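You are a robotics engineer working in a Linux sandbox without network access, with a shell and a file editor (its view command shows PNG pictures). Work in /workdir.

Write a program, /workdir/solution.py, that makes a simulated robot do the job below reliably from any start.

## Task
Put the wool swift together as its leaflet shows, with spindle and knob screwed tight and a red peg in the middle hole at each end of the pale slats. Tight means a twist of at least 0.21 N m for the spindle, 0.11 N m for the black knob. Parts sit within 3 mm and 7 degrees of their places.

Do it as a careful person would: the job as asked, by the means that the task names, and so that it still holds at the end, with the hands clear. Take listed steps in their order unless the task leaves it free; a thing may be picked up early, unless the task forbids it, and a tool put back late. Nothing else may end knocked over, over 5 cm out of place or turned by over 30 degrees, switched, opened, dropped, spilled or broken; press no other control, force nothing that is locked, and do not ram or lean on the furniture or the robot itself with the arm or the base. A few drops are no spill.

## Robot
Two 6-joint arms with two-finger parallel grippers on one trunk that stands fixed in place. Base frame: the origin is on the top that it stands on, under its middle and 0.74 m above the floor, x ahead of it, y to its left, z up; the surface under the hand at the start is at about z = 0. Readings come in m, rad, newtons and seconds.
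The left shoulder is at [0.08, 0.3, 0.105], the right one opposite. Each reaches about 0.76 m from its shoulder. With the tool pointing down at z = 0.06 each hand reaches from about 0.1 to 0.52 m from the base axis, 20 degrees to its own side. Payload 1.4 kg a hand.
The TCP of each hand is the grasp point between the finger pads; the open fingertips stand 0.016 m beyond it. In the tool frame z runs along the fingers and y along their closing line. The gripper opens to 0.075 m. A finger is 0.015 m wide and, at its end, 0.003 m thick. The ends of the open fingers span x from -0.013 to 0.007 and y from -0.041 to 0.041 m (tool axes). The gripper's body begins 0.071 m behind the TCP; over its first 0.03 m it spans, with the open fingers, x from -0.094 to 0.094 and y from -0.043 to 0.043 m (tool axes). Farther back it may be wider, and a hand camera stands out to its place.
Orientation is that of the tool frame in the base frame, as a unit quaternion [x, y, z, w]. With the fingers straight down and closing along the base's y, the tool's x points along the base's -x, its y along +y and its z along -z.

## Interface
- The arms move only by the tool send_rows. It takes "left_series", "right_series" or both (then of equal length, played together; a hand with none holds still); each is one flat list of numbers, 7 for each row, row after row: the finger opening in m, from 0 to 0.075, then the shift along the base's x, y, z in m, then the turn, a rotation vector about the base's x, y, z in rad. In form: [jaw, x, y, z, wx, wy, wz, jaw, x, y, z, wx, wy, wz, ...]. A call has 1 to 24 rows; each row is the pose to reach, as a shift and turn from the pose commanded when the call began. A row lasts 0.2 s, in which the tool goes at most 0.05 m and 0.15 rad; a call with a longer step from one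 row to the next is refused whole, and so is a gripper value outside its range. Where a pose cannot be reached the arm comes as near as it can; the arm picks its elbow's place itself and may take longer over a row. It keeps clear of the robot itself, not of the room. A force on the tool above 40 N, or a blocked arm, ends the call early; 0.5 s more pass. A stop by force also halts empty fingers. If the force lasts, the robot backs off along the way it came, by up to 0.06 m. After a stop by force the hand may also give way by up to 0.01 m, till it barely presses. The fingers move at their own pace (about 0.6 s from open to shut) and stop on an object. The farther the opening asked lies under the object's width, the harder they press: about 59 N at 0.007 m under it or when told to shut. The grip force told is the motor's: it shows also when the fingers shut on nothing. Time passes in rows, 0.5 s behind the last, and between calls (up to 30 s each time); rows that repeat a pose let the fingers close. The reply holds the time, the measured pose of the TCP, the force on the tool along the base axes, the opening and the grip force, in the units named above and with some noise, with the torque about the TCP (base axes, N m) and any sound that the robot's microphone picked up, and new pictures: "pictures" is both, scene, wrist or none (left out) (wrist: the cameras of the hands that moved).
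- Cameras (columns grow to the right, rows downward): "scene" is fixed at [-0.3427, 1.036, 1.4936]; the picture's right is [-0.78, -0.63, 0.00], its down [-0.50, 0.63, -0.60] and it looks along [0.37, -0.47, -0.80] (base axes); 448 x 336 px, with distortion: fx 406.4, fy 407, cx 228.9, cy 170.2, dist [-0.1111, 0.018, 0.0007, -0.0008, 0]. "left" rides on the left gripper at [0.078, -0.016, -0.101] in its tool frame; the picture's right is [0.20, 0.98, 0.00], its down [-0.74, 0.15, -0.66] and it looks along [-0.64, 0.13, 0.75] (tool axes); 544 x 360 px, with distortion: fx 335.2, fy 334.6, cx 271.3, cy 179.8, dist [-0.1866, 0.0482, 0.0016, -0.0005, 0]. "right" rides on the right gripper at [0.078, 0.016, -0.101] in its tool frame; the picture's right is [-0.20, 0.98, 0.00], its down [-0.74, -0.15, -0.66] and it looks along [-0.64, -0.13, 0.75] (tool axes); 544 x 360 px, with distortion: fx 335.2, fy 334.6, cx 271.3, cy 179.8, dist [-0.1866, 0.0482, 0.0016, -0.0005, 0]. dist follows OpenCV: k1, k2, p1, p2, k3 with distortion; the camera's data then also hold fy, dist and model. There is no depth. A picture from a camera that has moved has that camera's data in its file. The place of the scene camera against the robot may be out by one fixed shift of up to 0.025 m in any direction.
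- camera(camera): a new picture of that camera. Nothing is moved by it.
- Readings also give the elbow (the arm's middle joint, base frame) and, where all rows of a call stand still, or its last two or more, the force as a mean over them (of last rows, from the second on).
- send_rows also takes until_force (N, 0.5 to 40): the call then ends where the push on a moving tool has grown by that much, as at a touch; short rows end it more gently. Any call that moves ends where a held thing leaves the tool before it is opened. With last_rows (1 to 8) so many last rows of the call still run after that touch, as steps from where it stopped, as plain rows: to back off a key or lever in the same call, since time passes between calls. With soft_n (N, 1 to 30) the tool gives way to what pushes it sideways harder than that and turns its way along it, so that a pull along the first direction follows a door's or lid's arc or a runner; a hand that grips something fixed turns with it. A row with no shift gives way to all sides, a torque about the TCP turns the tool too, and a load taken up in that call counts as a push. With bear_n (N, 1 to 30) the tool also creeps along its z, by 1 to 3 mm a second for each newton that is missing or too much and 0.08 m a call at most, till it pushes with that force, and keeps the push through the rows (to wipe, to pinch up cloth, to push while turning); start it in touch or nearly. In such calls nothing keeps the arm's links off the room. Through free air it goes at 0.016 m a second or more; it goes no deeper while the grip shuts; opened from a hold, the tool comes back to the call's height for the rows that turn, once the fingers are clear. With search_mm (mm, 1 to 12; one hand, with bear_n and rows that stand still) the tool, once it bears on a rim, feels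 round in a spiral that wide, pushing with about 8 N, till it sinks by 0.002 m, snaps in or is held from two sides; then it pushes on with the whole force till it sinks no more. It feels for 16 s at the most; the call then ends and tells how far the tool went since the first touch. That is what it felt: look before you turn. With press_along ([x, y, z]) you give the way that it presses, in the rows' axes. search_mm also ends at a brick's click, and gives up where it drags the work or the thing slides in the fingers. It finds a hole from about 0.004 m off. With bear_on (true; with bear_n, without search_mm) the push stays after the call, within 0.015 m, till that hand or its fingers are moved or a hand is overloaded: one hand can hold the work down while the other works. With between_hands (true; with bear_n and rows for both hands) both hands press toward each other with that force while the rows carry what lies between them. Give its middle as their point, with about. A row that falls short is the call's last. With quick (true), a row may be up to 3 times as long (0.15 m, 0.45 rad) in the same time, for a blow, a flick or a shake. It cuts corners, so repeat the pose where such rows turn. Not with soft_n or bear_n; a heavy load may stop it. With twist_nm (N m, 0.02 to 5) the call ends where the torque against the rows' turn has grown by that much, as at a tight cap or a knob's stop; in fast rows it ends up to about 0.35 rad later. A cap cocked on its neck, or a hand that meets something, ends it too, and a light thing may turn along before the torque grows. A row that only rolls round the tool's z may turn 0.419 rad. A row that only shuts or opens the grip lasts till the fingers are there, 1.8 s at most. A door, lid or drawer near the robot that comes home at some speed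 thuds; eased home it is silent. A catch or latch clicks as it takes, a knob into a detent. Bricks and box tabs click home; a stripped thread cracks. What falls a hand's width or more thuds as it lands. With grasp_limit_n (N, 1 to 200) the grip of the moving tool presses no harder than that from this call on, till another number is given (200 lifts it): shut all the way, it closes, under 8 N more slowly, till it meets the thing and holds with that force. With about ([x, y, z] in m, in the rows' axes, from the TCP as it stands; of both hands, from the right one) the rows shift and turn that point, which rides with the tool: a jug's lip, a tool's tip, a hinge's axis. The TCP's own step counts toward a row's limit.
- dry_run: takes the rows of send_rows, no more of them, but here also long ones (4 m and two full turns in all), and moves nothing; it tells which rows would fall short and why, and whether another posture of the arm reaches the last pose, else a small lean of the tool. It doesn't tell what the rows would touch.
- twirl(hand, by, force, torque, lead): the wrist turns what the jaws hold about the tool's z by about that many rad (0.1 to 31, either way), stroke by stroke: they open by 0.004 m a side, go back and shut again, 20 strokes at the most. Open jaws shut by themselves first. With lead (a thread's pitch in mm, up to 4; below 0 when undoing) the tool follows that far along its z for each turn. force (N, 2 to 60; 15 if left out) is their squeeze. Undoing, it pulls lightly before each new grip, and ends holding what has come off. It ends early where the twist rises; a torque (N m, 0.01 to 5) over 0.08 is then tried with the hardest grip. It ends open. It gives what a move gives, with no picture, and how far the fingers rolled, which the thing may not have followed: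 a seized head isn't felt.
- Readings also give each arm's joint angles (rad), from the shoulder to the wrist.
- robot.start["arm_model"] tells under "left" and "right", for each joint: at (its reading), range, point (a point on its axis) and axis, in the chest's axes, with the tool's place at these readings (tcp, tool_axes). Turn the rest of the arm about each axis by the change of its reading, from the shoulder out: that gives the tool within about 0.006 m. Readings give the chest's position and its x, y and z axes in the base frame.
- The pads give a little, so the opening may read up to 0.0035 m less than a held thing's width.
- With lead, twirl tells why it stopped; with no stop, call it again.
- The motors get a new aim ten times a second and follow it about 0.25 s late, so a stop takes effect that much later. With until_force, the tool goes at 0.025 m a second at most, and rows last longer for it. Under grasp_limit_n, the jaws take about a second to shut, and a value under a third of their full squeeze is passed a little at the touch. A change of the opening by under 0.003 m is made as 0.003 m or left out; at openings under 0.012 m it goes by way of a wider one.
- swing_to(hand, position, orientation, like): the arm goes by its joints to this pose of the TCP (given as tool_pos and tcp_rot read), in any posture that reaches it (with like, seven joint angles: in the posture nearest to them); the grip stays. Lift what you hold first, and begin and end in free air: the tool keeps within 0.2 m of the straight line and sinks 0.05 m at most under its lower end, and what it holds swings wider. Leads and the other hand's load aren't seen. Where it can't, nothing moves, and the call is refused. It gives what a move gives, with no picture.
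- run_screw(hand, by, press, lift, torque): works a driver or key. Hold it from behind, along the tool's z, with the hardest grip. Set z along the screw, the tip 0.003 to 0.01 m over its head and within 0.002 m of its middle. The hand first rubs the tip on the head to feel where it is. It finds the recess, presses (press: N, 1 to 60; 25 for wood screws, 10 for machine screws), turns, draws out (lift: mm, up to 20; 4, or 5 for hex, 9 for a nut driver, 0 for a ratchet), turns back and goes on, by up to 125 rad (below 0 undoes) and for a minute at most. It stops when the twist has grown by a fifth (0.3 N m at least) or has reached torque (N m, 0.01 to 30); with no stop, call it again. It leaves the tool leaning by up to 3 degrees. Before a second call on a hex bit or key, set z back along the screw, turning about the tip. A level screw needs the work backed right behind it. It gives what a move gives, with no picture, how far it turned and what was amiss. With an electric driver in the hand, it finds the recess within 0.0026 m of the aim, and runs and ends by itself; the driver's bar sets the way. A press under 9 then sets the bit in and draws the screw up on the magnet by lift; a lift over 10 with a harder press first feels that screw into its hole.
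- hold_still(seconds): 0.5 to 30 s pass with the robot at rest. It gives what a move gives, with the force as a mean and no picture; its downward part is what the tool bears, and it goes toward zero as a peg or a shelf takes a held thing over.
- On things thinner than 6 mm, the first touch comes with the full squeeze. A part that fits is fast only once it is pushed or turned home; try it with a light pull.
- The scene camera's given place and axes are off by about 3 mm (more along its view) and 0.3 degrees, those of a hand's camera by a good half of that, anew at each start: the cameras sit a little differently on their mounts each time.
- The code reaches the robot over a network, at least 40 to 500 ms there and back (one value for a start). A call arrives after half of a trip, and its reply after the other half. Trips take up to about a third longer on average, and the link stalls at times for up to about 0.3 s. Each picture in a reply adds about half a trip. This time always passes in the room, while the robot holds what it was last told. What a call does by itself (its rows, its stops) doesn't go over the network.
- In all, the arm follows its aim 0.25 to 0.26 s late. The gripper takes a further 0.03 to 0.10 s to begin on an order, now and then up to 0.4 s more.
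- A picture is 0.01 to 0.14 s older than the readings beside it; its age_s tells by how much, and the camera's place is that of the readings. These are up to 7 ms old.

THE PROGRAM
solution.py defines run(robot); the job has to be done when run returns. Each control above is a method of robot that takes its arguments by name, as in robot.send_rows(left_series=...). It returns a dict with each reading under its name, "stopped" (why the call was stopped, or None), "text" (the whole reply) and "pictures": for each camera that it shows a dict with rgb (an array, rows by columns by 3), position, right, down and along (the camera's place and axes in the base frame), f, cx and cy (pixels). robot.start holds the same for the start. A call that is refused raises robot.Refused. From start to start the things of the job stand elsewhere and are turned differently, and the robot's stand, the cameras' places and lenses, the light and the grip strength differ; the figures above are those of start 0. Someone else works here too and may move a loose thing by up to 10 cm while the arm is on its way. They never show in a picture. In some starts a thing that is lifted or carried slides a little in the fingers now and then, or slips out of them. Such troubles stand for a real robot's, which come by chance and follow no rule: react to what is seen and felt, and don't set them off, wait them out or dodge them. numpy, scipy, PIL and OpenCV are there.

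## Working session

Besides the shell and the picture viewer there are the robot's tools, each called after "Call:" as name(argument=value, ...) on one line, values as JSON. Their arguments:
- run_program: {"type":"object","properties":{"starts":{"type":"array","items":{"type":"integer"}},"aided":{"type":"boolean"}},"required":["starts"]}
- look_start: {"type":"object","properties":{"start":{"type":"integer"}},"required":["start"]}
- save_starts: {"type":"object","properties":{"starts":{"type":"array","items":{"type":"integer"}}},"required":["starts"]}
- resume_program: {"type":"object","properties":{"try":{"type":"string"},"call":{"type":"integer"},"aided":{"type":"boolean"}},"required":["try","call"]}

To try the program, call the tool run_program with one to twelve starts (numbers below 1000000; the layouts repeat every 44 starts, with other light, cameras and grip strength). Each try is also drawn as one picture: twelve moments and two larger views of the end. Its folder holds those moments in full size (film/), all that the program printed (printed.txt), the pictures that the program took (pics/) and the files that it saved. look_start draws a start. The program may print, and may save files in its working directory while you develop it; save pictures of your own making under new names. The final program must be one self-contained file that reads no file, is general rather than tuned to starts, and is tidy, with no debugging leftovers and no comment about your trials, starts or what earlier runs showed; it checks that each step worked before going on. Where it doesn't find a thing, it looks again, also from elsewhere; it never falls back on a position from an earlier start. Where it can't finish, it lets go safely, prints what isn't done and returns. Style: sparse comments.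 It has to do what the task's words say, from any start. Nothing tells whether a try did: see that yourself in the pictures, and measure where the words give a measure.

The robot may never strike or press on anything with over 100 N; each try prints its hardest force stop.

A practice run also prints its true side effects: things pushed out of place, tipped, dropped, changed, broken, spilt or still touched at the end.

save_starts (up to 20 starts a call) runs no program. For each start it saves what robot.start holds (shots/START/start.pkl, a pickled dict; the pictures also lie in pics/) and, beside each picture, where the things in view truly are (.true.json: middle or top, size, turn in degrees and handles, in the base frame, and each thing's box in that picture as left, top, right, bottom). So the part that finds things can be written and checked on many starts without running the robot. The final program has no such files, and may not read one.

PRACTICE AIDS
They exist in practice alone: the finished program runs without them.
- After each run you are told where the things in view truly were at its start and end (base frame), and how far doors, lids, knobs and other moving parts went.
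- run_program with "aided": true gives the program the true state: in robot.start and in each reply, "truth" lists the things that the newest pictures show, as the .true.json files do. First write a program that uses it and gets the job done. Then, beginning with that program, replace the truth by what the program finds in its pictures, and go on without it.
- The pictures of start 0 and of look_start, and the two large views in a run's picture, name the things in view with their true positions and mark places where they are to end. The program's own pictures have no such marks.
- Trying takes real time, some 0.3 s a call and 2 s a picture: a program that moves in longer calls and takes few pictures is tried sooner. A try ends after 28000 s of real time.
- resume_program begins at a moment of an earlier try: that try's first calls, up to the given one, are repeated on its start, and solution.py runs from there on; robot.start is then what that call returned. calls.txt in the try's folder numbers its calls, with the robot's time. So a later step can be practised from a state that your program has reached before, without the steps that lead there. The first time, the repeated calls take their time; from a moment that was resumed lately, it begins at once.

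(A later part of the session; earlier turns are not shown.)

```bash
cd /workdir && cat src/08_motion.py src/10_task.py dev/harness.py dev/full.py
```

```text
# ---------------------------------------------------------------- moving

class Driver:
    """Sends the arms along paths of true postures, leading each joint by what its friction holds back."""

    SAG = np.array([0, 6, 2, 0, 0, 0]) * MM
    DRAG = np.array([7, 14, 13, 12, 11, 11]) * MM
    STIFFNESS = np.array([80, 80, 80, 10, 10, 10])

    def __init__(self, robot, world):
        self.robot, self.world = robot, world
        for arm in world.arms:
            arm.jaw, arm.drag = 0.075, self.DRAG.copy()
            arm.doubt = np.tile(np.diag([0.0, 0.003 ** 2]), (6, 1, 1))
            self.relax(arm)

    def call(self, name, **options):
        try:
            reply = getattr(self.robot, name)(**options)
        except self.robot.Refused as refusal:
            raise Trouble("the robot refused a move: %s" % refusal) from None
        self.world.read(reply)
        return reply

    def look(self, arm):
        picture = self.robot.camera(camera=arm.name)["pictures"][arm.name]
        return self.world.develop(arm, picture)

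    def aims(self, arm, postures, push=0.0):
        """The commands that take the joints through some postures, and how far each ran since it turned."""
        aims, run, last = [], np.zeros(6), arm.q
        for posture, push in zip(postures, np.broadcast_to(push, len(postures))):
            step = posture - arm.bend(posture - arm.posture + arm.q) - last
            step *= abs(step) > 0.001
            run, last = step + run * (run * step >= 0), last + step
            bearing = push and push * jacobian(arm.side, last, forward(arm.side, last)[:3, 3])[2] / self.STIFFNESS
            aims.append(np.clip(last - self.SAG + arm.drag * np.sign(run) - bearing, LOW + 0.03, HIGH - 0.03))
        return aims, run

    def send(self, aims, **options):
        """Plays rows of commanded postures, for one arm or both; returns the reply and whether all ran."""
        paths = np.array([[arm.aim, *rows] for arm, rows in aims.items()]).transpose(1, 0, 2)
        rows, pace = [], 0.3 if options.get("quick") else 0.8
        for a, b in zip(paths, paths[1:]):
            n = int(max(self.strides(arm.side, *ends) for arm, *ends in zip(aims, a, b)) * pace) + 1
            rows += list(np.linspace(a, b, n + 1)[1:])
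        for first in range(0, len(rows), 24):
            series = {}
            for arm, path in zip(aims, np.array(rows[first:first + 24]).transpose(1, 0, 2)):
                start, arm.aim = forward(arm.side, arm.aim), path[-1]
                series[arm.name + "_series"] = [
                    float(v) for T in forward(arm.side, path)
                    for v in (arm.jaw, *(T - start)[:3, 3], *rotvec(T[:3, :3] @ start[:3, :3].T))]
            reply = self.call("send_rows", **series, **options)
            if reply["stopped"] or "out of reach" in reply["text"]:
                for arm in aims:
                    self.relax(arm)
                return reply, False
        return reply, True

    @staticmethod
    def strides(side, a, b):
        """How many rows a straight joint move takes at a brisk pace."""
        T = forward(side, np.linspace(a, b, 9))
        turns = norm(rotvec(T[1:, :3, :3] @ T[:-1, :3, :3].transpose(0, 2, 1)), axis=1)
        return 8 * max(norm(np.diff(T[:, :3, 3], axis=0), axis=1).max() / 0.038, turns.max() / 0.115)

    def relax(self, arm):
        """Takes the command to be where the arm rests, when it is not known."""
        arm.aim = arm.q - self.SAG
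        arm.doubt[:, 0, 0] += 0.015 ** 2

    def follow(self, paths, touching=False, push=0.0, **options):
        """Moves along rows of postures; in the air it learns from where the joints come to rest."""
        plans = {arm: self.aims(arm, path, push) for arm, path in paths.items()}
        before = {arm: arm.q for arm in paths}
        reply, done = self.send({arm: aims + aims[-1:] for arm, (aims, _) in plans.items()}, **options)
        if not done:
            raise Stopped(reply["stopped"] or "a pose was out of reach")
        for arm, (aims, run) in plans.items():
            way = np.sign(run) * (abs(run) > 0.009)
            arm.miss, arm.way = arm.q - (aims[-1] + self.SAG - arm.drag * way), way
            if not touching:
                gone = min(norm(arm.q - before[arm]), 1)
                P = arm.doubt + np.diag([0.0007 ** 2 + 0.012 ** 2 * gone, 0.003 ** 2 * gone])
                H = np.c_[abs(way), -way]
                PH = np.einsum("nij,nj->ni", P, H)
                K = PH / ((PH * H).sum(1) + 0.0025 ** 2 + (0.004 * gone) ** 2)[:, None]
                arm.doubt = P - K[:, :, None] * PH[:, None]
                arm.aim = arm.aim + K[:, 0] * arm.miss
                arm.drag = np.clip(arm.drag + K[:, 1] * arm.miss, 0.003, 0.03)
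        return reply

    def paced(self, sides, corners, speed=1.0):
        """Rows along straight joint moves, easing in and out of each, for one or more arms at once."""
        rows = []
        for a, b in zip(corners, corners[1:]):
            n = int(max(map(self.strides, sides, a, b)) / speed) + 2
            pace = np.minimum(np.minimum(np.arange(n) + 1, n - np.arange(n)) / 2, 1)
            rows += [np.add(a, t * np.subtract(b, a)) for t in np.cumsum(pace) / pace.sum()]
        return np.array(rows).transpose(1, 0, 2)

    def swing(self, goals):
        arms = list(goals)
        rows = self.paced([arm.side for arm in arms], [[arm.posture for arm in arms], list(goals.values())])
        self.follow(dict(zip(arms, rows)))

    def balls(self, arm):
        balls = hand_balls(arm.side, arm.gap if arm.load else max(arm.gap, arm.jaw))
        if arm.load:
            held = arm.load.shape.balls
            balls = np.vstack([balls, np.c_[apply(arm.load.local, held[:, :3]), held[:, 3]]])
        return balls

    def posture(self, arm, T):
        q = arm.solve(T)
        if np.min(arm.leeway(q)) < 0:
            raise Trouble("the %s hand cannot reach that far" % arm.name)
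        return q

    def travel(self, arm, goal):
        """Goes round the obstacles to a posture."""
        corners = Space(self.world, arm, [arm.load]).route(goal, self.balls(arm), self.world.rng)
        self.follow({arm: self.paced([arm.side], [[q] for q in corners], 0.8 if arm.load else 1)[0]})

    def straight(self, arm, T, step):
        shift, spin = (T - arm.T)[:3, 3], rotvec(T[:3, :3] @ arm.T[:3, :3].T)
        n = int(max(norm(shift) / step, norm(spin) / step / 4)) + 1
        return self.posture(arm, np.array([pose(arm.T[:3, 3] + shift * t, turn(spin * t) @ arm.T[:3, :3])
                                           for t in np.r_[np.arange(1, n), n - 0.25, n] / n]))

    def line(self, arm, T, step=0.012, **options):
        return self.follow({arm: self.straight(arm, T, step)}, **options)

    def jaws(self, arm, opening, **options):
        arm.jaw = float(np.clip(opening, 0, 0.075))
        self.send({arm: [arm.aim]}, **options)
# ---------------------------------------------------------------- the job

def seated(body, seat):
    """Whether a part lies in its seat, as far as the cameras have seen."""
    if not body.known or body.missed or body.parent is not seat.anchor:
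        return False
    offset = inv(seat.local) @ body.local
    return norm(offset[:3, 3]) < 0.0025 and offset[2, 2] > np.cos(5 * DEG)


class Builder(Fitter):
    """Follows the leaflet, trying each step anew from whatever state a mishap has left."""

    def __init__(self, robot):
        super().__init__(robot)
        self.site, self.tried = None, []

    def persist(self, step, *arguments):
        for attempt in range(TRIES):
            try:
                if attempt:
                    self.recover(attempt % 2 == 0)
                return step(*arguments)
            except Trouble as trouble:
                last = trouble
                self.note("TROUBLE", trouble)
                print("Trying again: %s." % trouble)
        raise last

    def recover(self, afresh):
        """Frees the hands; a part that is still held is put down if the step is to start afresh."""
        self.driver.call("hold_still", seconds=0.5)
        self.world.jostle()
        for arm in self.world.arms:
            if arm.load and not self.gripping(arm):
                arm.load.attach(None)
                arm.load.known, arm.load = False, None
            if not arm.load and not arm.jaw:
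                self.driver.jaws(arm, arm.gap + 0.02)
            self.withdraw(arm)
        for arm in self.world.arms:
            if arm.load and afresh:
                self.set_aside(arm)

    def set_aside(self, arm):
        """Puts the held part down on a free place."""
        body = arm.load
        self.park(self.world.other(arm))
        _, hold = stopover(self.world, body, self.site, arm)
        if hold is None:
            raise Trouble("there is no place to put the %s down" % body.name)
        arm.hold = arm.hold._replace(place=hold.place, parting=hold.parting)
        self.put(arm, hold.place @ inv(hold.grasp.tool))

    def move(self, body, hold, seat):
        self.pick(body, hold, clearing(body, seat))
        self.put(hold.arm, hold.place @ inv(hold.grasp.tool))

    def fetch(self, body, seat, target, drop):
        """Gets a part into a hand that can take it to the target, by way of other places if need be."""
        world = self.world
        for _ in range(4):
            if isinstance(body.parent, Arm):
                return body.parent
            picks, places = ratings(world, body, body.T, clearing(body, seat)), ratings(world, body, target, drop)
            ways = [hold._replace(cost=hold.cost + sum(
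                1.5 for arm, tool in self.tried if arm is hold.arm and np.allclose(tool, hold.grasp.tool)))
                for hold in holds(world, body, picks, places)]
            ways.sort(key=lambda hold: hold.cost)
            cost, detour = stopover(world, body, self.site) if cheapest(ways) > RELAY else (np.inf, None)
            self.note("fetch", body.name, cheapest(ways), cost)
            if cost + 2 < cheapest(ways):
                self.move(body, detour, seat)
            elif ways:
                self.note("hold", ways[0].arm.name, ways[0].grasp.tool[:3, 3] * 1000, np.arctan2(ways[0].grasp.tool[0, 2], -ways[0].grasp.tool[2, 2]), ways[0].gap)
                self.tried.append((ways[0].arm, ways[0].grasp.tool))
                self.pick(body, ways[0], clearing(body, seat))
            else:
                break
        raise Trouble("the %s cannot be taken to its place" % body.name)

    def clear_site(self, margin):
        """Moves small parts out of the way of the swift."""
        world = self.world
        for body, crowded in in_the_way(world, np.array([(*self.site[:2, 3], heading(self.site))]), margin).items():
            if crowded[0] and not any(arm.load for arm in world.arms):
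                if body.missed:
                    self.locate(body, None)
                hold = stopover(world, body, self.site)[1]
                if hold:
                    self.move(body, hold, None)

    def lay_base(self):
        world, base = self.world, self.world.base
        for arm in world.arms:
            if arm.load:
                self.set_aside(arm)
        if not base.known or base.missed:
            self.locate(base, None)
        self.site = choose_site(world)
        self.note("site", self.site[:2, 3] * 1000, heading(self.site) / DEG)
        self.clear_site(0.042)
        if norm(self.site - base.T) > 0.05:
            self.put(self.fetch(base, None, self.site, LIFT), self.site)
        if base.missed:
            raise Trouble("the base slat is not where it was put")

    def install(self, body, seat):
        """Takes a part from wherever it is into its seat, and checks that it stays there."""
        world, thread = self.world, THREADS.get(body.shape)
        if world.base.missed:
            self.regain_base()
        if not isinstance(body.parent, Arm) and (not body.known or body.missed):
            self.locate(body, seat)
        self.site = world.base.T
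        offset = (body.local - seat.local)[:3, 3]
        started = thread and body.parent is seat.anchor and norm(offset[:2]) < 0.002 and offset[2] < seat.depth
        if not started and not seated(body, seat):
            self.clear_site(0.028)
            arm = self.fetch(body, seat, seat.anchor.T @ seat.local, seat.depth + HOVER)
            anchor = seat.anchor.T
            turned = seat._replace(local=inv(anchor) @ self.carry(arm, anchor @ seat.local, seat.depth + HOVER))
            self.mate(arm, turned, thread.length if thread else 0)
            if thread and arm.T[2, 2] < -0.85:
                self.park(world.other(arm))
                self.start_thread(arm, pose(apply(seat.anchor.T, seat.local[:3, 3])))
            self.let_go(arm)
            body.attach(seat.anchor)
            body.loosen(np.r_[spread(0.6, 1)[:2], 1.2 * MM, DEG, DEG, DEG])
            world.jostle()
            self.confirm(body, self.back_off(arm))
        if thread:
            self.screw(body, seat)
            self.confirm(body, {})
        self.note("placed", body.name, (body.local - seat.local)[:3, 3] * 1000, np.arccos(min(body.local[2, 2], 1)) / DEG, heading(body.local) / DEG)
        if not seated(body, seat):
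            raise Trouble("the %s does not sit right" % body.name)
        if len(body.shape.flanks):
            body.reset(seat.anchor, seat.local, seat.play)
        body.seat = seat._replace(local=min(spins(body.shape, seat.local), key=lambda T: norm(T - body.local)))

    def confirm(self, body, seen):
        """Looks from other sides till a part has been seen where it should be."""
        sights = []
        for _ in range(3):
            if body in seen:
                return
            sight, seen = self.inspect(apply(body.T, body.shape.balls[:, :3].mean(0)), 0.24, [body], sights)
            sights += [sight] * (sight is not None)
        if body not in seen:
            body.missed = True
            raise Trouble("the %s is not to be seen in its place" % body.name)

    def regain_base(self):
        sights = []
        for _ in range(3):
            if self.world.base.missed:
                sight, _ = self.inspect(self.world.base.T[:3, 3], 0.36, self.world.bodies(), sights)
                sights += [sight] * (sight is not None)

    def next_peg(self):
        """The hole that is hardest to reach, and the best peg for it."""
        world = self.world
        holes = [seat for seat in list(leaflet_order(world).values())[-4:] if not any(
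            peg.seat and norm((peg.T - seat.anchor.T @ seat.local)[:3, 3]) < 0.01 for peg in world.pegs)]
        loose = [peg for peg in world.pegs if not peg.seat]
        picks = {peg: ratings(world, peg, peg.T) for peg in loose}
        options = []
        for seat in holes:
            places = ratings(world, loose[0], seat.anchor.T @ seat.local, seat.depth + HOVER)
            costs = [min(cheapest(holds(world, peg, picks[peg], places)), 50) + 5 * peg.T[0, 3] for peg in loose]
            options.append((min(costs) + 10 * (seat.anchor.T @ seat.local)[0, 3], loose[np.argmin(costs)], seat))
        return max(options, key=lambda option: option[0])[1:]

    def square_up(self):
        """Swings the pale slats, by a peg, to lie midway between the dark ones."""
        world = self.world
        for _ in range(3):
            self.confirm(world.lower, {})
            error = wrap(heading(world.lower.local) - np.pi / 4, np.pi / 2)
            self.note("square", error / DEG)
            if abs(error) < 3 * DEG:
                return
            axis = world.spindle.T
            swing = axis @ flat(0, 0, -error) @ inv(axis)
            ways = [(hold, peg) for peg in world.pegs for hold in holds(
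                world, peg, ratings(world, peg, peg.T, 0), ratings(world, peg, swing @ peg.T, 0))[:1]]
            if not ways:
                break
            hold, peg = min(ways, key=lambda way: way[0].cost)
            self.grip(peg, hold)
            shift = (swing @ peg.T - peg.T)[:3, 3]
            self.driver.line(hold.arm, pose(shift) @ hold.arm.T, 0.004, touching=True)
            world.lower.local = world.lower.local @ flat(0, 0, -error)
            self.let_go(hold.arm)
            world.jostle()
            self.back_off(hold.arm)
        raise Trouble("the pale slats do not lie midway between the dark ones")

    def done(self, what):
        self.tried = []
        print("Done: %s." % what)

    def build(self):
        world = self.world
        if world.heights is None:
            self.survey()
            self.done("survey")
        if self.site is None:
            self.persist(self.lay_base)
            self.done("base slat")
        for index in range(7):
            if not world.discs[0].known and world.discs[1].known:
                world.discs.reverse()
            body, seat = list(leaflet_order(world).items())[index]
            if not body.seat:
                self.persist(self.install, body, seat)
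                self.done(body.name)
        while not all(peg.seat for peg in world.pegs):
            self.persist(self.install, *self.next_peg())
            self.done("peg")
        self.persist(self.square_up)
        for arm in world.arms:
            self.park(arm)


def run(robot):
    Builder(robot).build()
import pickle, time, os, traceback, sys
np.set_printoptions(precision=2, suppress=True, linewidth=170)
class Logged:
    def __init__(s, robot, n=0):
        s.robot, s.start, s.Refused, s.n = robot, robot.start, robot.Refused, n
        s.log = [('start', {}, s.strip(robot.start))]; s.f = open('dbg.txt', 'w', buffering=1); s.t = robot.start.get('time_s', 0)
    def strip(s, r): return {k: ({c: {a: b for a, b in p.items() if a != 'rgb'} for c, p in v.items()} if k == 'pictures' else v) for k, v in r.items()}
    def __getattr__(s, name):
        def call(**k):
            r = getattr(s.robot, name)(**k); s.n += 1; s.log.append((name, k, s.strip(r))); s.t = r.get('time_s', s.t)
            extra = [l for l in r.get('text', '').split('\n') if l and not l.startswith(('left_', 'right_', 'chest', 'time_s', 'left joints allow', 'right joints allow', 'truth', 'picture'))]
            if name != 'camera' and (extra or r['stopped']): s.say('  <', name, r['stopped'], ' | '.join(extra)[:500])
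            return r
        return call
    def say(s, *a): print(f'{s.n:3d} {s.t:5.0f}', *[round(x, 4) if isinstance(x, float) else x for x in a], file=s.f)
R = None
Scout.note = lambda self, *a: R.say(*a)
def _done(self, what):
    self.tried = []; R.say('DONE', what); where(self); checkpoint(self, str(R.n))
Builder.done = _done
_observe = World.observe
def observe(self, view, but=()):
    seen = _observe(self, view, but); observe.n += 1
    R.say(f'v{observe.n}', view.arm.name[0], ' '.join(f"{'' if b in seen else '!'}{'M' if hasattr(f,'moved') else ''}{b.name[:3]}:{f.count},{f.support:.2f},{f.tint:.1f},{f.surprise:.0f}" for b, f in view.fits.items() if f and (b not in seen and f.count > 40 or f.surprise > 15 or hasattr(f,'moved') or f.support < 0.75 and f.count > 40) and b.name != 'leaflet'))
    im = cv2.resize((255 * (np.clip(view.image, 0, 255) / 255) ** 0.8).astype(np.uint8)[..., ::-1].copy(), None, fx=2, fy=2, interpolation=cv2.INTER_CUBIC)
    for f in view.fits.values():
        if f:
            for u, w in zip(f.u, f.hits): cv2.circle(im, tuple(np.round(((u + .5) * 2 - .5) * 8).astype(int)), 7, (0, 255, 0) if w > .5 else (0, 0, 255), -1, cv2.LINE_AA, 3)
    cv2.imwrite(f'v{observe.n:03d}.jpg', im, [cv2.IMWRITE_JPEG_QUALITY, 85])
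    R.fits.append((R.n, view.arm.name, view.T, view.arm.q.copy(), view.arm.play.copy(), view.arm.T, [(b.name, b in seen, f.T, f.information) for b, f in view.fits.items() if f]))
    return seen
observe.n = 0
World.observe = observe
SHAPES = {k: v for k, v in globals().items() if isinstance(v, Shape)}
def plain(o):
    if isinstance(o, Shape): return ('shape', next(k for k, v in SHAPES.items() if v is o))
    if o is R: return ('robot', '')
    if isinstance(o, (View, Sighting)): return ('none', '')
    if isinstance(o, type) and o.__name__ in globals() and globals()[o.__name__] is o and o.__module__ == Shape.__module__: return ('class', o.__name__)
def checkpoint(job, tag):
    class P(pickle.Pickler):
        def persistent_id(s, o): return plain(o)
    with open(f'ck_{tag}.pkl', 'wb') as f: P(f).dump((R.n, job))
    R.say('CHECKPOINT', tag, R.n)
def restore(path):
    class U(pickle.Unpickler):
        def persistent_load(s, p): return {'shape': SHAPES, 'class': globals(), 'robot': {'': R}, 'none': {'': None}}[p[0]][p[1]]
    n, job = U(open(path, 'rb')).load()
    if R: R.n = n
    return job
def where(job):
    R.say(' '.join(f"{b.name[:3]}{(b.T[:3, 3] * 1000).round().astype(int).tolist()}" for b in job.world.bodies() if not b.seat).replace(', ', ','))
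def run(robot):
    global R
    R = Logged(robot); R.fits = []; t0 = time.time()
    try: main(R)
    except Exception:
        R.say(" | ".join(f"{f.name}:{f.lineno}" for f in traceback.extract_tb(sys.exc_info()[2])), traceback.format_exc().splitlines()[-1]); print(traceback.format_exc().splitlines()[-1][:200])
    finally:
        pickle.dump(R.log, open('log.pkl', 'wb')); pickle.dump(R.fits, open('fits.pkl', 'wb'))
        R.say('real', round(time.time() - t0), 'cpu', round(time.process_time()))
def main(robot):
    Builder(robot).build()
```

```bash
cd /workdir && cat src/09_skills.py
```

```text
# ---------------------------------------------------------------- looking about

def lookout(arm, way, azimuth):
    """A high posture in which the hand camera looks down; azimuth counts outward, in degrees."""
    return np.array([azimuth * DEG * arm.side, -0.35, 0.05, -0.1, -0.6 * way * arm.side, 1.57 * way * arm.side])


def rest_posture(arm):
    return np.array([70 * DEG * arm.side, -0.35, 0.05, -0.25, 0, 0])


class Scout:
    """Finds the parts and keeps track of them."""

    def __init__(self, robot):
        self.world = World(robot.start)
        self.driver = Driver(robot, self.world)

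    def note(self, *words):
        pass

    def look(self, arm):
        """Takes a picture and follows up what has left its place; returns the things seen."""
        world = self.world
        view = self.view = self.driver.look(arm)
        seen = world.observe(view)
        for body in list(view.missed):
            pivots = body is world.base and world.cross.seat or body is world.lower and body.seat
            if body not in seen and (pivots and respin(world, body, view) or
                                     body.parent is None and body is not world.leaflet and refind(world, body, [view])):
                self.note("followed", body.name, body.T[:3, 3] * 1000)
                seen.update(world.observe(view, seen))
        return seen

    def survey(self):
        world, driver = self.world, self.driver
        for arm in world.arms:
            world.gauge(world.develop(arm, driver.robot.start["pictures"][arm.name]))
        driver.swing({arm: arm.solve(pose(arm.T[:3, 3] + Z * 0.035, downward(0, 0.12))) for arm in world.arms})
        driver.swing({arm: np.array([0, 0, 0, -0.15, 0, 0]) for arm in world.arms})
        views = []
        for stations in zip([(-1, 20), (-1, -15), (1, 50), (1, 20), (1, -12), (1, -40)],
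                            [(-1, -15), (-1, 20), (1, -40), (1, -12), (1, 20), (1, 65)]):
            for arm in world.arms:
                arm.jaw = 0.004
            driver.swing({arm: lookout(arm, *station) for arm, station in zip(world.arms, stations)})
            views += [driver.look(arm) for arm in world.arms]
        last = world.reply
        for arm in world.arms:
            arm.table_tone = np.median([view.table for view in views if view.arm is arm], 0)
        for view in views[:2]:
            world.gauge(view)
        for bodies in ([world.leaflet], [world.block], [world.lower, world.upper], [world.base, world.cross]):
            find(world, bodies, views)
        if world.block.known:
            find_pegs(world, views)
        for step in (world.observe, world.situate):
            for view in views:
                world.read(view.reply)
                step(view)
        world.read(last)
        find_fitted(world, world.spindle, [(world.block, BLOCK_SPINDLE)], views)
        for bodies in ([world.spindle], world.discs, [world.knob]):
            find(world, bodies, views)
        world.heights = survey_clutter(world, views)
        world.tidy()
        for body in world.bodies():
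            body.missed = False

    def park(self, arm):
        if abs(arm.posture - rest_posture(arm)).max() > 0.2:
            self.driver.travel(arm, rest_posture(arm))

    def watch(self, arm, point, distance=0.26, but=(), unlike=()):
        """Takes the camera to where it sees a point, from another side than before; returns its line of sight."""
        options = vantages(self.world, arm, point, distance, but)
        options.sort(key=lambda option: option[0] + sum(2 * ramp(option[2] @ sight, 0.7, 1) for sight in unlike))
        for cost, posture, sight in options[:3]:
            try:
                arm.jaw = 0.075
                self.driver.travel(arm, posture)
                self.note("watch", arm.name, cost, sight, norm(arm.camera.T[:3, 3] - point))
                return sight
            except Blocked:
                continue

    def inspect(self, point, distance, but=(), unlike=()):
        """Looks at a point with the nearer free hand; returns the line of sight and what was seen."""
        for arm in sorted(self.world.arms, key=lambda arm: norm(point - foot(arm.side))):
            if not arm.load:
                if not self.world.other(arm).load:
                    self.park(self.world.other(arm))
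                sight = self.watch(arm, point, distance, but, unlike)
                if sight is not None:
                    return sight, self.look(arm)
        return None, {}

    def locate(self, body, seat):
        """Looks for a part in its seat and round where it last was, then all over the table."""
        world, views, sights = self.world, [], []
        last, body.known = body.T[:3, 3] * (1, 1, 0), False
        spots = [last] * 3 * bool(last.any()) + sorted(
            (np.array([x, y, 0]) for x in (0.15, 0.42) for y in np.arange(-0.55, 0.7, 0.2)),
            key=lambda spot: norm(spot - (last if last.any() else world.block.T[:3, 3])))
        places = [(world.block, hole) for hole in {PEG: BLOCK_PEGS, SPINDLE: [BLOCK_SPINDLE]}.get(body.shape, [])]
        if seat and (seat.anchor.seat or seat.anchor is world.base):
            places += [(seat.anchor, raised(seat.local, height)) for height in (0, 0.005, 0.009)]
        for spot in spots:
            sight, _ = self.inspect(spot, 0.34, unlike=sights * (spot is last))
            if sight is not None:
                views, sights = views[-2:] + [self.view], sights + [sight]
                find_fitted(world, body, places, views)
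                find(world, [body], views, last[:2] if last.any() else None)
            if body.known:
                self.note("located", body.name, body.T[:3, 3] * 1000)
                return
        raise Trouble("the %s is nowhere to be seen" % body.name)


# ---------------------------------------------------------------- handling parts

class Fitter(Scout):
    """Picks parts up, puts them down, fits them and screws them in."""

    def grip(self, body, hold):
        """Closes a hand on a part, steering by its own camera."""
        world, driver, arm = self.world, self.driver, hold.arm
        grasp, planned = inv(body.T) @ hold.pick, body.T
        self.park(world.other(arm))
        arm.jaw = hold.gap
        driver.travel(arm, driver.posture(arm, hold.pick @ pose(-Z * BACK)))
        for back in (0.006, 0):
            self.look(arm)
            if body.missed or norm((body.T - planned)[:3, 3]) > 0.015 or norm(body.T[:3, 0] - planned[:3, 0]) > 0.2:
                raise Trouble("the %s is not where it was" % body.name)
            driver.line(arm, body.T @ grasp @ pose(-Z * back))
        for _ in range(2):
            self.note("settle", (arm.T - body.T @ grasp)[:3, 3] * 1000)
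            if (abs(arm.T - body.T @ grasp)[:3, 3] > np.array([1.5, 1.5, 0.7]) * MM).any():
                driver.line(arm, body.T @ grasp)
        arm.hold = hold
        driver.jaws(arm, 0)
        self.note("grip", arm.gap, hold.grasp.width)
        if not self.gripping(arm):
            raise Trouble("the fingers missed the %s" % body.name)

    @staticmethod
    def gripping(arm):
        return abs(arm.gap - arm.hold.grasp.width + 0.001) < 0.004

    def pick(self, body, hold, lift):
        """Grips and lifts a part; the fingers centre it and turn it flat to their pads."""
        arm = hold.arm
        self.grip(body, hold)
        body.attach(arm)
        R, centre = body.local[:3, :3], apply(inv(body.local), (0, 0, 0.005))
        if len(body.shape.flanks):
            R, centre = between(R[:, 2], unit(R[:, 2] * (1, 0, 1))) @ R, centre * (0, 0, 1)
        else:
            R, centre = between(R[:, 1], Y * np.sign(R[1, 1])) @ R, centre * (1, 0, 1)
        body.local = pose(apply(body.local, centre) * (1, 0, 1) - R @ centre, R)
        body.loosen(np.r_[0.7 * MM, 0.4 * MM, 0.5 * MM, DEG, 2 * DEG, DEG], arm.T)
        arm.load, body.seat = body, None
        self.driver.line(arm, raised(arm.T, lift))
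        self.check_load(arm)

    def check_load(self, arm):
        """Makes sure that the part is still in the hand, and sees how it lies there."""
        if not self.gripping(arm):
            raise Trouble("the %s has slipped out of the fingers" % arm.load.name)
        arm.load.loosen(SLIDE / 6, arm.T)
        self.look(arm)
        if arm.load.missed:
            arm.load.loosen(SLIDE * 2, arm.T)
            self.look(arm)

    def carry(self, arm, T, height):
        """Takes the held part to some height over a pose; returns that pose, turned as the hold needs it."""
        body = arm.load
        T = min(spins(body.shape, T), key=lambda spin: norm(spin @ inv(body.local) - arm.hold.place))
        self.driver.travel(arm, self.driver.posture(arm, raised(T, height) @ inv(body.local)))
        self.check_load(arm)
        return T

    def put(self, arm, T):
        """Sets the held part down on the table."""
        body, driver = arm.load, self.driver
        T = self.carry(arm, T, LIFT)
        if clearance(apply(T, body.shape.balls[:, :3]), self.world.boxes([body]), body.shape.balls[:, 3]).min() < 0:
            raise Trouble("something lies where the %s should go" % body.name)
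        driver.line(arm, raised(T, 0.005) @ inv(body.local))
        for _ in range(2):
            if (body.T - T)[2, 3] > 0.001:
                driver.line(arm, raised(T, -0.0015) @ inv(body.local), 0.004, touching=True)
        self.let_go(arm)
        body.reset(None, pose(body.T[:3, 3] * (1, 1, 0) + Z * T[2, 3], T[:3, :3]), ON_TABLE / 4)
        self.back_off(arm)

    def let_go(self, arm):
        self.driver.jaws(arm, arm.hold.parting)
        arm.load = None

    def back_off(self, arm):
        self.driver.line(arm, arm.T @ pose(-Z * BACK))
        return self.look(arm)

    def withdraw(self, arm):
        """Takes a hand, with what it holds, straight out from among things."""
        for _ in range(6):
            if Space(self.world, arm, [arm.load]).room(arm.posture[None], self.driver.balls(arm), False)[0] > 0.008:
                return
            ways = [raised(arm.T, 0.015)] + [arm.T @ pose(-Z * 0.015)] * (not arm.load)
            ways = [T for T in ways if arm.leeway(arm.solve(T)) > 0.03]
            if ways:
                self.driver.line(arm, ways[-1])

    def landing(self, arm, goal, point, tolerance, subsets):
        """The joint steps, by as few joints as are worth their scatter, that take a point to its goal."""
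        at = apply(arm.T, point)
        J = jacobian(arm.side, arm.posture, at) / tolerance[:, None]
        error = np.r_[apply(goal, point) - at, rotvec(goal[:3, :3] @ arm.T[:3, :3].T)] / tolerance
        options = []
        for subset in subsets:
            step = np.zeros(6)
            step[subset] = np.linalg.lstsq(J[:, subset], error, rcond=None)[0]
            rest = norm(error - J @ step)
            options.append((rest ** 2 + (0.0015 * norm(J[:, subset])) ** 2, rest, step))
        return min(options, key=lambda option: option[0])[1:]

    def align(self, arm, goal, tolerance, height, look):
        """Hovers where the shoulder alone will lower the held part to its goal; returns that step."""
        subsets = [[1, *more] for n in range(1, 6) for more in itertools.combinations((0, 2, 3, 4, 5), n)]
        fresh, point = False, arm.load.local[:3, 3]
        for attempt in range(10):
            rest, drop = self.landing(arm, goal(), point, tolerance, [[1]])
            if attempt == 0 or rest < 1 + 0.08 * attempt and not fresh:
                look()
                rest, drop = self.landing(arm, goal(), point, tolerance, [[1]])
                fresh = rest < 3
            self.note("align", attempt, round(rest, 2), (apply(forward(arm.side, arm.posture + drop), point) - apply(inv(arm.stand) @ goal(), point)) * 1000, round(drop[1] * 1000))
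            if rest < 1 + 0.08 * attempt:
                break
            step = self.landing(arm, goal(), point, tolerance, subsets)[1]
            hover = step[1] + height / jacobian(arm.side, arm.posture, apply(arm.T, point))[2, 1]
            step[1] = hover if abs(hover) > 0.008 else 0
            run_up = np.array([0.02, 0.02, 0.03, 0.03, 0.025, 0.025]) * (step != 0)
            self.driver.follow({arm: [arm.posture + step - run_up * t for t in (1, 1, 0.5, 0.2, 0)]})
        return self.landing(arm, goal(), point, tolerance, [[1]])[1]

    def wiggle(self, arm, T, radius, spin):
        """Circles the hand round a pose that bears down, so that a part on a rim slips in."""
        rows = [pose(T[:3, 3] + (turn(Z * a) @ X) * radius * size, turn(Z * spin * size * np.sin(a / 2)) @ T[:3, :3])
                for a, size in zip(np.arange(21) * np.pi / 4, np.interp(np.arange(21), (0, 17, 20), (0.15, 1, 0)))]
        self.driver.follow({arm: self.driver.posture(arm, np.array(rows))}, touching=True)

    def sink(self, arm, tool, left):
        """Lowers the held part in short steps till nothing is left to go; False if it stays stuck."""
        step, stuck = 0.005, 0
        while left() > 0.0012:
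            before = left()
            step = min(step, before + 0.002)
            self.driver.line(arm, tool(before - step), 0.004, touching=True)
            self.note("sink", (arm.T - tool(0))[:3, 3] * 1000, np.array(arm.force))
            if before - left() > 0.4 * min(step, before):
                step = min(step * 1.6, 0.012)
                continue
            if left() < 0.0025 or stuck == 2:
                break
            step, stuck = 0.005, stuck + 1
            self.wiggle(arm, tool(left() - 0.003), 0.0015 * stuck + 0.0005, 0.03 * (not len(arm.load.shape.flanks)))
            self.note("wiggle", (arm.T - tool(0))[:3, 3] * 1000, np.array(arm.force))
        return left() < 0.0025

    def mate(self, arm, seat, rest):
        """Fits the held part into its seat, down to some height above it, while the other hand watches."""
        body, anchor, world, driver = arm.load, seat.anchor, self.world, self.driver
        depth = seat.depth - rest

        def tool(height):
            return anchor.T @ raised(seat.local, rest + height) @ inv(body.local)

        def left():
            return (inv(anchor.T) @ body.T - seat.local)[2, 3] - rest

        def look():
            for eye in eyes:
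                self.look(eye)
                self.note("seen", eye.name, (inv(anchor.T) @ body.T - seat.local)[:3, 3] * 1000, np.sqrt(np.diag(world.covariance(body, anchor))[:3]) * 1000)

        mouth = apply(anchor.T @ seat.local, Z * (seat.depth + 0.002))
        sight = self.watch(world.other(arm), mouth, but=[anchor, world.base, world.cross, world.spindle])
        eyes = [arm] if sight is None else [world.other(arm), arm]
        tolerance = np.r_[np.ones(3) * seat.aim[0] * MM, np.array([1.5, 1.5, seat.aim[1]]) * DEG]
        for _ in range(4):
            driver.line(arm, tool(depth + 0.006))
            step = self.align(arm, lambda: tool(depth), tolerance, 0.005, look)
            driver.follow({arm: [arm.posture + step * t for t in (0.5, 1, 1.5)]}, touching=True)
            self.note("entry", (inv(anchor.T) @ body.T - seat.local)[:3, 3] * 1000, np.array(arm.force))
            self.sink(arm, tool, left)
            world.jostle()
            body.loosen(SLIDE / 6, arm.T)
            look()
            if left() < 0.0025:
                return
        raise Trouble("the %s does not go into its place" % body.name)

    def wind(self, arm, axis, angles, push=0.0, **options):
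        """Turns the hand clockwise about an upright axis, following the thread; False if it is stopped."""
        rows = axis @ np.array([flat(0, 0, -a, -a * LEAD) for a in angles]) @ inv(axis) @ arm.T
        try:
            self.driver.follow({arm: self.driver.posture(arm, rows)}, touching=True, push=push, **options)
        except Stopped as stop:
            if "torque" not in str(stop):
                raise
            return False
        return True

    def start_thread(self, arm, axis):
        """Gives the held part a first turn, as far as the hand can, so that it stays on when let go."""
        angles = np.arange(1, 25) * 0.1
        q = arm.solve(axis @ np.array([flat(0, 0, -a) for a in angles]) @ inv(axis) @ arm.T)
        ok = arm.leeway(q) > 0.1
        ok[ok] = Space(self.world, arm, [arm.load]).room(q[ok], hand_balls(arm.side, arm.hold.parting)) > 0.002
        angles = angles[np.cumprod(ok) > 0]
        self.note("start thread", len(angles))
        if len(angles):
            self.wind(arm, axis, np.r_[angles, angles[-1]], np.r_[np.full(len(angles), 5), 0], twist_nm=0.2)

    def tighten(self, arm, axis, span, torque):
        """Twists on in small steps; True once the wrist has borne the torque, or nearly that for long."""
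        start, strain = arm.T, 0
        for angle in np.arange(0.04, min(span, 0.9), 0.04):
            goal = self.driver.posture(arm, axis @ flat(0, 0, -angle) @ inv(axis) @ start)
            self.driver.follow({arm: [goal]}, touching=True, push=BEARING)
            self.note("tighten", angle, wrap(heading(start) - heading(arm.T)), arm.torque[2], arm.force[2])
            strain += 1 if arm.torque[2] > torque else 0.25 * (arm.torque[2] > 0.7 * torque)
            if strain >= 2:
                break
        self.driver.follow({arm: [arm.posture]}, touching=True)
        return strain >= 2

    def screw(self, body, seat):
        """Screws a part that stands in its thread home and tight, stroke by stroke."""
        world, driver, thread = self.world, self.driver, THREADS[body.shape]

        def axis():
            return pose(apply(seat.anchor.T, seat.local[:3, 3]))

        def height():
            return (body.T - axis())[2, 3]

        def grip(yaw):
            return axis() @ pose(Z * (height() + thread.grip), downward(yaw))

        sweeps = {arm: stroke(Space(world, arm), grip(0)[:3, 3]) for arm in world.arms}
        arm = max(sweeps, key=lambda arm: -np.diff(sweeps[arm])[0] - norm(axis()[:3, 3] - foot(arm.side)))
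        first, last = sweeps[arm]
        if first - last < 0.6:
            raise Trouble("neither hand can turn the %s" % body.name)
        self.park(world.other(arm))
        arm.jaw = 0.056
        driver.travel(arm, driver.posture(arm, raised(grip(first), 0.003)))
        for _ in range(int(1.6 * thread.length / LEAD / (first - last)) + 6):
            world.jostle()
            body.loosen(np.r_[0.2 * MM, 0.2 * MM, 0.4 * MM, 0.3 * DEG, 0.3 * DEG, 0])
            self.look(arm)
            self.note("stroke", first - last, (inv(seat.anchor.T) @ body.T - seat.local)[:3, 3] * 1000, (arm.T - grip(first))[:3, 3] * 1000, world.base.T[:2, 3] * 1000, heading(world.base.T) / DEG)
            if norm((arm.T - grip(first))[:3, 3]) > 0.002:
                driver.line(arm, grip(first))
            driver.jaws(arm, 0)
            if abs(arm.gap - 0.031) > 0.004:
                raise Trouble("the fingers missed the %s" % body.name)
            before, near = heading(arm.T), height() < 0.0013
            angles = np.linspace(0, first - last, int((first - last) / (0.07 if near else 0.142)) + 2)[1:]
            pushes = np.r_[np.full(len(angles), BEARING if near else 5), 0]
            free = self.wind(arm, axis(), np.r_[angles, angles[-1]], pushes, twist_nm=0.45 * thread.torque)
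            turned = wrap(before - heading(arm.T) - 1.5) + 1.5
            self.note("  turned", turned, np.array(arm.torque), np.array(arm.force))
            tight = not free and self.tighten(arm, axis(), first - last - turned + 0.15, thread.torque)
            body.local = raised(body.local, -turned * LEAD)
            driver.jaws(arm, 0.056)
            if tight:
                world.jostle()
                self.withdraw(arm)
                return
            yaws = np.linspace(first - wrap(before - heading(arm.T) - 1.5) - 1.5, first, 12)[1:]
            driver.follow({arm: driver.posture(arm, np.array([grip(yaw) for yaw in yaws]))}, quick=True)
        raise Trouble("the %s does not get tight" % body.name)
```

```bash
cd /workdir && cat dbg vw; ls runs/023_start1 | head -30 | tr '\n' ' '; grep -n "DONE\|TROUBLE" runs/023_start1/dbg.txt | cut -c1-150; grep -n "DONE\|TROUBLE" runs/023_start8/dbg.txt | cut -c1-150
```

```text
#!/bin/bash
# dbg [run-glob] [from-pattern]
d=$(ls -d /workdir/runs/${1:-}* | tail -1); echo $d
if [ -n "${2:-}" ]; then sed -n "/$2/,\$p" $d/dbg.txt; else cat $d/dbg.txt; fi | grep -v ' v[0-9]* [lr] $' | sed 's/  */ /g' | cut -c1-${3:-200}
#!/usr/bin/env python3
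# vw run cols scale n...
import sys,glob; sys.path.insert(0,'/workdir/tmp')
import cv2; from mont import mont
d=sorted(glob.glob(f'/workdir/runs/{sys.argv[1]}*'))[-1]; s=float(sys.argv[3])
cv2.imwrite('/workdir/tmp/a.png',mont([cv2.resize(cv2.imread(f'{d}/v{int(n):03d}.jpg'),None,fx=s/2,fy=s/2,interpolation=cv2.INTER_AREA) for n in sys.argv[4:]],int(sys.argv[2]),labels=sys.argv[4:]))
calls.txt ck_21.pkl ck_213.pkl ck_241.pkl ck_317.pkl ck_40.pkl ck_70.pkl dbg.txt film film.png fits.pkl log.pkl pics printed.txt solution.py v001.jpg v002.jpg v003.jpg v004.jpg v005.jpg v006.jpg v007.jpg v008.jpg v009.jpg v010.jpg v011.jpg v012.jpg v013.jpg v014.jpg v015.jpg 13: 21    30 DONE survey
27: 40    93 DONE base slat
64: 70   139 DONE cross slat
99:105   203 TROUBLE the right hand cannot reach that far
173:213   402 DONE spindle
205:241   446 DONE disc
267:317   632 DONE lower pale slat
279:329   659 TROUBLE stopped in row 10 (left hand): the held thing left the tool; the commanded pose is now the measured one
312:364   721 TROUBLE a pose was out of reach
425:473   921 TROUBLE the upper pale slat does not go into its place
543:572  1090 TROUBLE the upper pale slat does not go into its place
670:694  1320 TROUBLE the upper pale slat does not go into its place
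768:782  1480 TROUBLE the upper pale slat does not go into its place
770:788  1498 TROUBLE stopped in row 24 (left hand): the held thing left the tool; the commanded pose is now the measured one
805:843  1651 TROUBLE the upper pale slat is nowhere to be seen
13: 21    30 DONE survey
27: 38    92 DONE base slat
33: 41   100 TROUBLE the cross slat is not where it was
101:102   206 DONE cross slat
202:183   363 TROUBLE the spindle does not go into its place
284:247   471 TROUBLE the spindle does not go into its place
361:367   721 DONE spindle
389:399   772 TROUBLE a pose was out of reach
391:401   774 TROUBLE a pose was out of reach
393:403   776 TROUBLE a pose was out of reach
395:405   778 TROUBLE a pose was out of reach
397:407   780 TROUBLE a pose was out of reach
399:409   782 TROUBLE a pose was out of reach
401:411   784 TROUBLE a pose was out of reach
403:413   786 TROUBLE a pose was out of reach
```

```bash
cd /workdir && sed -n '268,430p' runs/023_start1/dbg.txt | grep -v ' v[0-9]* [lr] $' | sed 's/  */ /g' | cut -c1-170
```

```text
317 632 bas[212,94,0] upp[346,596,0] kno[239,-184,0] dis[184,-154,0] peg[378,-151,10] peg[390,-92,9] peg[434,-162,9] peg[446,-103,9] blo[383,-121,0] lea[496,101,0]
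317 632 CHECKPOINT 317 317
317 632 fetch upper pale slat 0.2973 inf
317 632 hold left [30.91 0. 19.29] 0.2 0.054
324 650 settle [ 0.81 -1.95 -0.07]
325 651 settle [-1.45 -1.4 0.39]
326 653 grip 0.0336 0.034
329 659 < send_rows stopped in row 10 (left hand): the held thing left the tool; the commanded pose is now the measured one stopped in row 10 (left hand): the held thing 
329 659 TROUBLE stopped in row 10 (left hand): the held thing left the tool; the commanded pose is now the measured one
332 663 watch left 1.1023 [ 0.61 -0.24 -0.75] 0.3418
333 663 located upper pale slat [412.73 371.72 0. ]
333 663 fetch upper pale slat 0.5456 inf
333 663 hold left [28.52 0. 19.59] 0.4 0.054
338 671 settle [ 1.4 -0.11 -0. ]
338 671 settle [ 1.4 -0.11 -0. ]
339 672 grip 0.0338 0.034
346 690 watch right 1.8706 [ 0.09 0.89 -0.44] 0.2951
348 691 seen right [-0.58 -1.56 37.78] [0.27 0.37 0.24]
349 691 seen left [-0.72 -1.47 37.78] [0.21 0.18 0.14]
349 691 align 0 2.09 [ 0.87 -0.42 -0.14] 37
350 694 align 1 6.45 [ 3.07 -2.96 -0.5 ] 40
351 696 align 2 8.3 [ 2.57 -4.88 -0.53] 40
352 698 align 3 8.56 [ 2.17 -5.26 -0.48] 39
353 700 align 4 8.75 [-0.45 -5.79 -0.36] 38
354 702 align 5 5.21 [-0.93 -3.22 -0.22] 37
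355 704 align 6 4.86 [-1.36 -2.78 -0.15] 36
356 706 align 7 5.11 [-1.74 3.09 0.42] -8
357 708 align 8 4.15 [-1.09 2.7 0.2 ] 8
358 710 align 9 4.21 [-0.83 2.85 0.17] 10
360 714 entry [ 1.01 0.34 26.6 ] [ 0.2 -0.8 0. ]
361 716 sink [-0.16 0.57 17.13] [ 0.4 0.3 -0.5]
362 717 sink [ 0.13 0.76 11.49] [-0.3 -0.8 7.2]
363 719 sink [ 0.12 -0.05 9.36] [ 0.7 1.7 13.9]
364 721 < send_rows None left hand out of reach, approached as far as the arm can: row 6 (row 6: the arm would meet the other arm; short by 0.004 m and 0.0 rad)
364 721 TROUBLE a pose was out of reach
377 747 fetch upper pale slat 0.7941 inf
377 747 hold left [52.91 0. 19.29] 0.2 0.054
382 753 settle [-0.7 -0.23 -0.81]
383 754 settle [4.43 1.43 3.43]
385 756 grip 0.0334 0.034
389 764 v97 l Mupp:147,0.84,0.9,4
391 772 watch right 1.8757 [ 0.09 0.89 -0.44] 0.3005
393 773 v98 r spi:44,0.69,0.7,0
393 773 seen right [ 1.3 -0.67 35.57] [0.31 0.47 0.3 ]
394 773 seen left [ 1.06 -0.49 35.55] [0.21 0.23 0.2 ]
394 773 align 0 2.47 [0.44 1.35 0.02] 28
395 777 align 1 9.83 [ 3.69 -5.44 -0.67] 41
396 778 align 2 8.93 [ 3.12 -5.08 -0.58] 40
397 780 align 3 8.72 [ 0.41 -5.76 -0.42] 40
398 782 align 4 2.55 [-1.16 1.25 0.11] 8
399 784 align 5 1.98 [-0.76 1.17 0.05] 12
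400 786 align 6 2.38 [-1.3 1.02 0.16] 3
401 788 align 7 2.39 [-1.34 1.09 0.03] 24
402 790 align 8 2.31 [-1.35 0.95 0.01] 24
403 792 align 9 1.49 [ 0.27 1.09 -0.12] 24
404 794 entry [ 0.12 0.41 27.34] [-1.2 1.6 0.9]
405 795 sink [ 0.12 -1.28 20.86] [-0.5 -0.7 0.6]
406 797 sink [ 0.36 -0.62 11.84] [ 0.4 -0.9 -0.1]
407 798 sink [-0.19 -1.48 8.16] [ 3.2 -2.2 12. ]
408 804 wiggle [-0.3 -1.28 8.65] [-0.4 2.6 0.4]
409 805 sink [ 0.01 -1.35 8.19] [ 1. -1. 8.2]
410 810 wiggle [ 0.32 -1.76 8.92] [-2.8 2.5 1.3]
411 812 sink [ 0.29 -1.39 8.55] [ 1.1 -1.8 7.3]
412 812 seen right [ 1.18 -0.01 8.79] [0.33 0.66 0.39]
413 812 seen left [0.23 0.44 9.12] [0.16 0.16 0.18]
415 815 v102 r spi:46,0.72,0.8,0
415 815 seen right [ 0.16 1.86 36.39] [0.24 0.34 0.2 ]
416 815 seen left [ 0.22 1.71 36.39] [0.17 0.19 0.16]
416 815 align 0 3.39 [-1.9 1.24 0.13] 31
417 818 align 1 6.83 [ 3.2 -3.21 -0.54] 40
418 820 align 2 6.11 [ 2.34 -3.24 -0.43] 40
419 822 align 3 3.54 [-1.6 1.92 0.18] 18
420 824 align 4 3.48 [-1.85 1.59 0.18] 18
421 826 align 5 1.94 [-0.13 1.41 0.02] 17
422 828 align 6 2.07 [ 0.2 1.46 -0.01] 17
424 829 v104 r spi:42,0.64,0.9,0
424 829 seen right [-0.56 0.14 32.99] [0.23 0.35 0.19]
425 829 seen left [-0.68 0.05 33.05] [0.14 0.19 0.15]
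425 829 align 7 0.91 [-0.45 -0.32 -0.06] 17
426 832 entry [-0.35 0.52 23.34] [-1.1 1.6 -2. ]
427 834 sink [ 0.08 -0.36 14.96] [ 2.7 -3.3 0.2]
428 835 sink [0.03 0.15 9.24] [ 3.2 -2. 2.2]
429 837 sink [-0.39 -0.44 7.99] [ 4. -0.5 15.2]
430 842 wiggle [-0.2 -0.74 8.03] [-1.8 2.4 2.3]
431 843 sink [-0.21 -0.35 8.62] [ 2.4 -2. 5.4]
432 848 wiggle [-0.17 -1.05 7.91] [-1.7 2.2 2.7]
433 850 sink [-0.11 -0.38 8.78] [ 2.6 -2.3 4.8]
434 850 seen right [0.24 0.28 9.01] [0.29 0.61 0.35]
435 850 seen left [-0.18 0.46 9.14] [0.17 0.15 0.17]
437 853 v108 r Mlow:264,0.90,0.6,1 spi:42,0.63,0.8,1
437 853 seen right [-0.88 0.32 33.94] [0.28 0.56 0.34]
438 853 seen left [-0.87 0.37 33.97] [0.19 0.29 0.22]
438 853 align 0 1.98 [-0.84 -0.36 0.03] 21
439 856 align 1 8.45 [ 2.73 -4.88 -0.58] 41
440 858 align 2 7.78 [ 2.36 -4.56 -0.51] 39
441 860 align 3 4.65 [ 2.19 -2.07 -0.4 ] 40
442 862 align 4 5.93 [-2.58 3.24 0.38] 8
443 864 align 5 6.08 [-2.55 3.41 0.37] 11
444 866 align 6 4.25 [-0.78 2.93 0.13] 20
445 868 align 7 4.37 [-1.15 2.92 0.16] 20
446 870 align 8 3.87 [-0.8 2.68 0.11] 21
447 872 align 9 1.46 [ 0.49 0.99 -0.1 ] 19
448 873 entry [ 1.19 0.67 21.59] [-1. 0.6 -1.4]
449 875 sink [-0.06 -1.12 13.3 ] [ 3. -2. 0.2]
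450 876 sink [-0.95 -0.7 9.14] [ 2.7 -2.4 4.2]
451 878 sink [-0.48 0.19 7.89] [ 0.9 -1. 14. ]
452 883 wiggle [-0.51 -0.43 7.88] [-1.4 2.3 2.4]
453 884 sink [-0.8 -0.09 9.2 ] [ 2.5 -2.2 5.9]
454 890 wiggle [-0.74 -1.18 8.14] [-1.3 3.8 3.2]
455 891 sink [-1.07 -0.92 9.24] [ 3.8 -2. 4. ]
456 891 seen right [-0.07 0.42 8.93] [0.28 0.63 0.38]
457 891 seen left [-0.43 0.52 9.05] [0.17 0.15 0.17]
459 894 v112 r spi:44,0.72,0.9,1
459 894 seen right [-1.58 -0.09 35.6 ] [0.23 0.32 0.19]
460 894 seen left [-1.69 -0.07 35.63] [0.17 0.19 0.15]
460 894 align 0 2.5 [-0.72 -1.13 -0.04] 28
461 897 align 1 13.03 [ 4.99 -7.41 -0.88] 29
462 899 align 2 4.85 [-2.03 2.61 0.39] -12
463 901 align 3 0.79 [-0.33 0.53 -0.07] 28
464 903 entry [-0.7 -0.75 25.31] [-0.6 1.4 1.3]
465 904 sink [ 1.23 -2.37 21.06] [ 3.5 -3.3 0.4]
466 906 sink [ 1.47 -1.91 8.68] [ 0.5 -1.1 0.4]
467 908 sink [ 1.74 -2.11 6.77] [ 3.4 -2.1 12.8]
468 913 wiggle [ 1.31 -2.31 6.84] [-2.1 1.7 0.2]
469 914 sink [ 1.04 -2.09 7.58] [ 2.4 -2.7 2.4]
470 919 wiggle [ 1.69 -2.55 6.96] [-3.1 3.8 0.8]
471 921 sink [ 1.23 -2.45 6.52] [ 1.6 -0.7 9.1]
472 921 v114 r Mupp:459,0.95,0.8,3
472 921 seen right [ 0.34 -0.12 9.7 ] [0.37 0.62 0.38]
473 921 seen left [0.05 0.33 9.75] [0.2 0.17 0.17]
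473 921 TROUBLE the upper pale slat does not go into its place
479 929 watch right 1.6169 [ 0.09 0.89 -0.44] 0.2999
481 931 seen right [-1.83 1.21 31.39] [0.26 0.43 0.27]
```

```bash
cd /workdir && ./vw 023_start1 2 1.6 98 99 100 101
```

```text
(no output)
```

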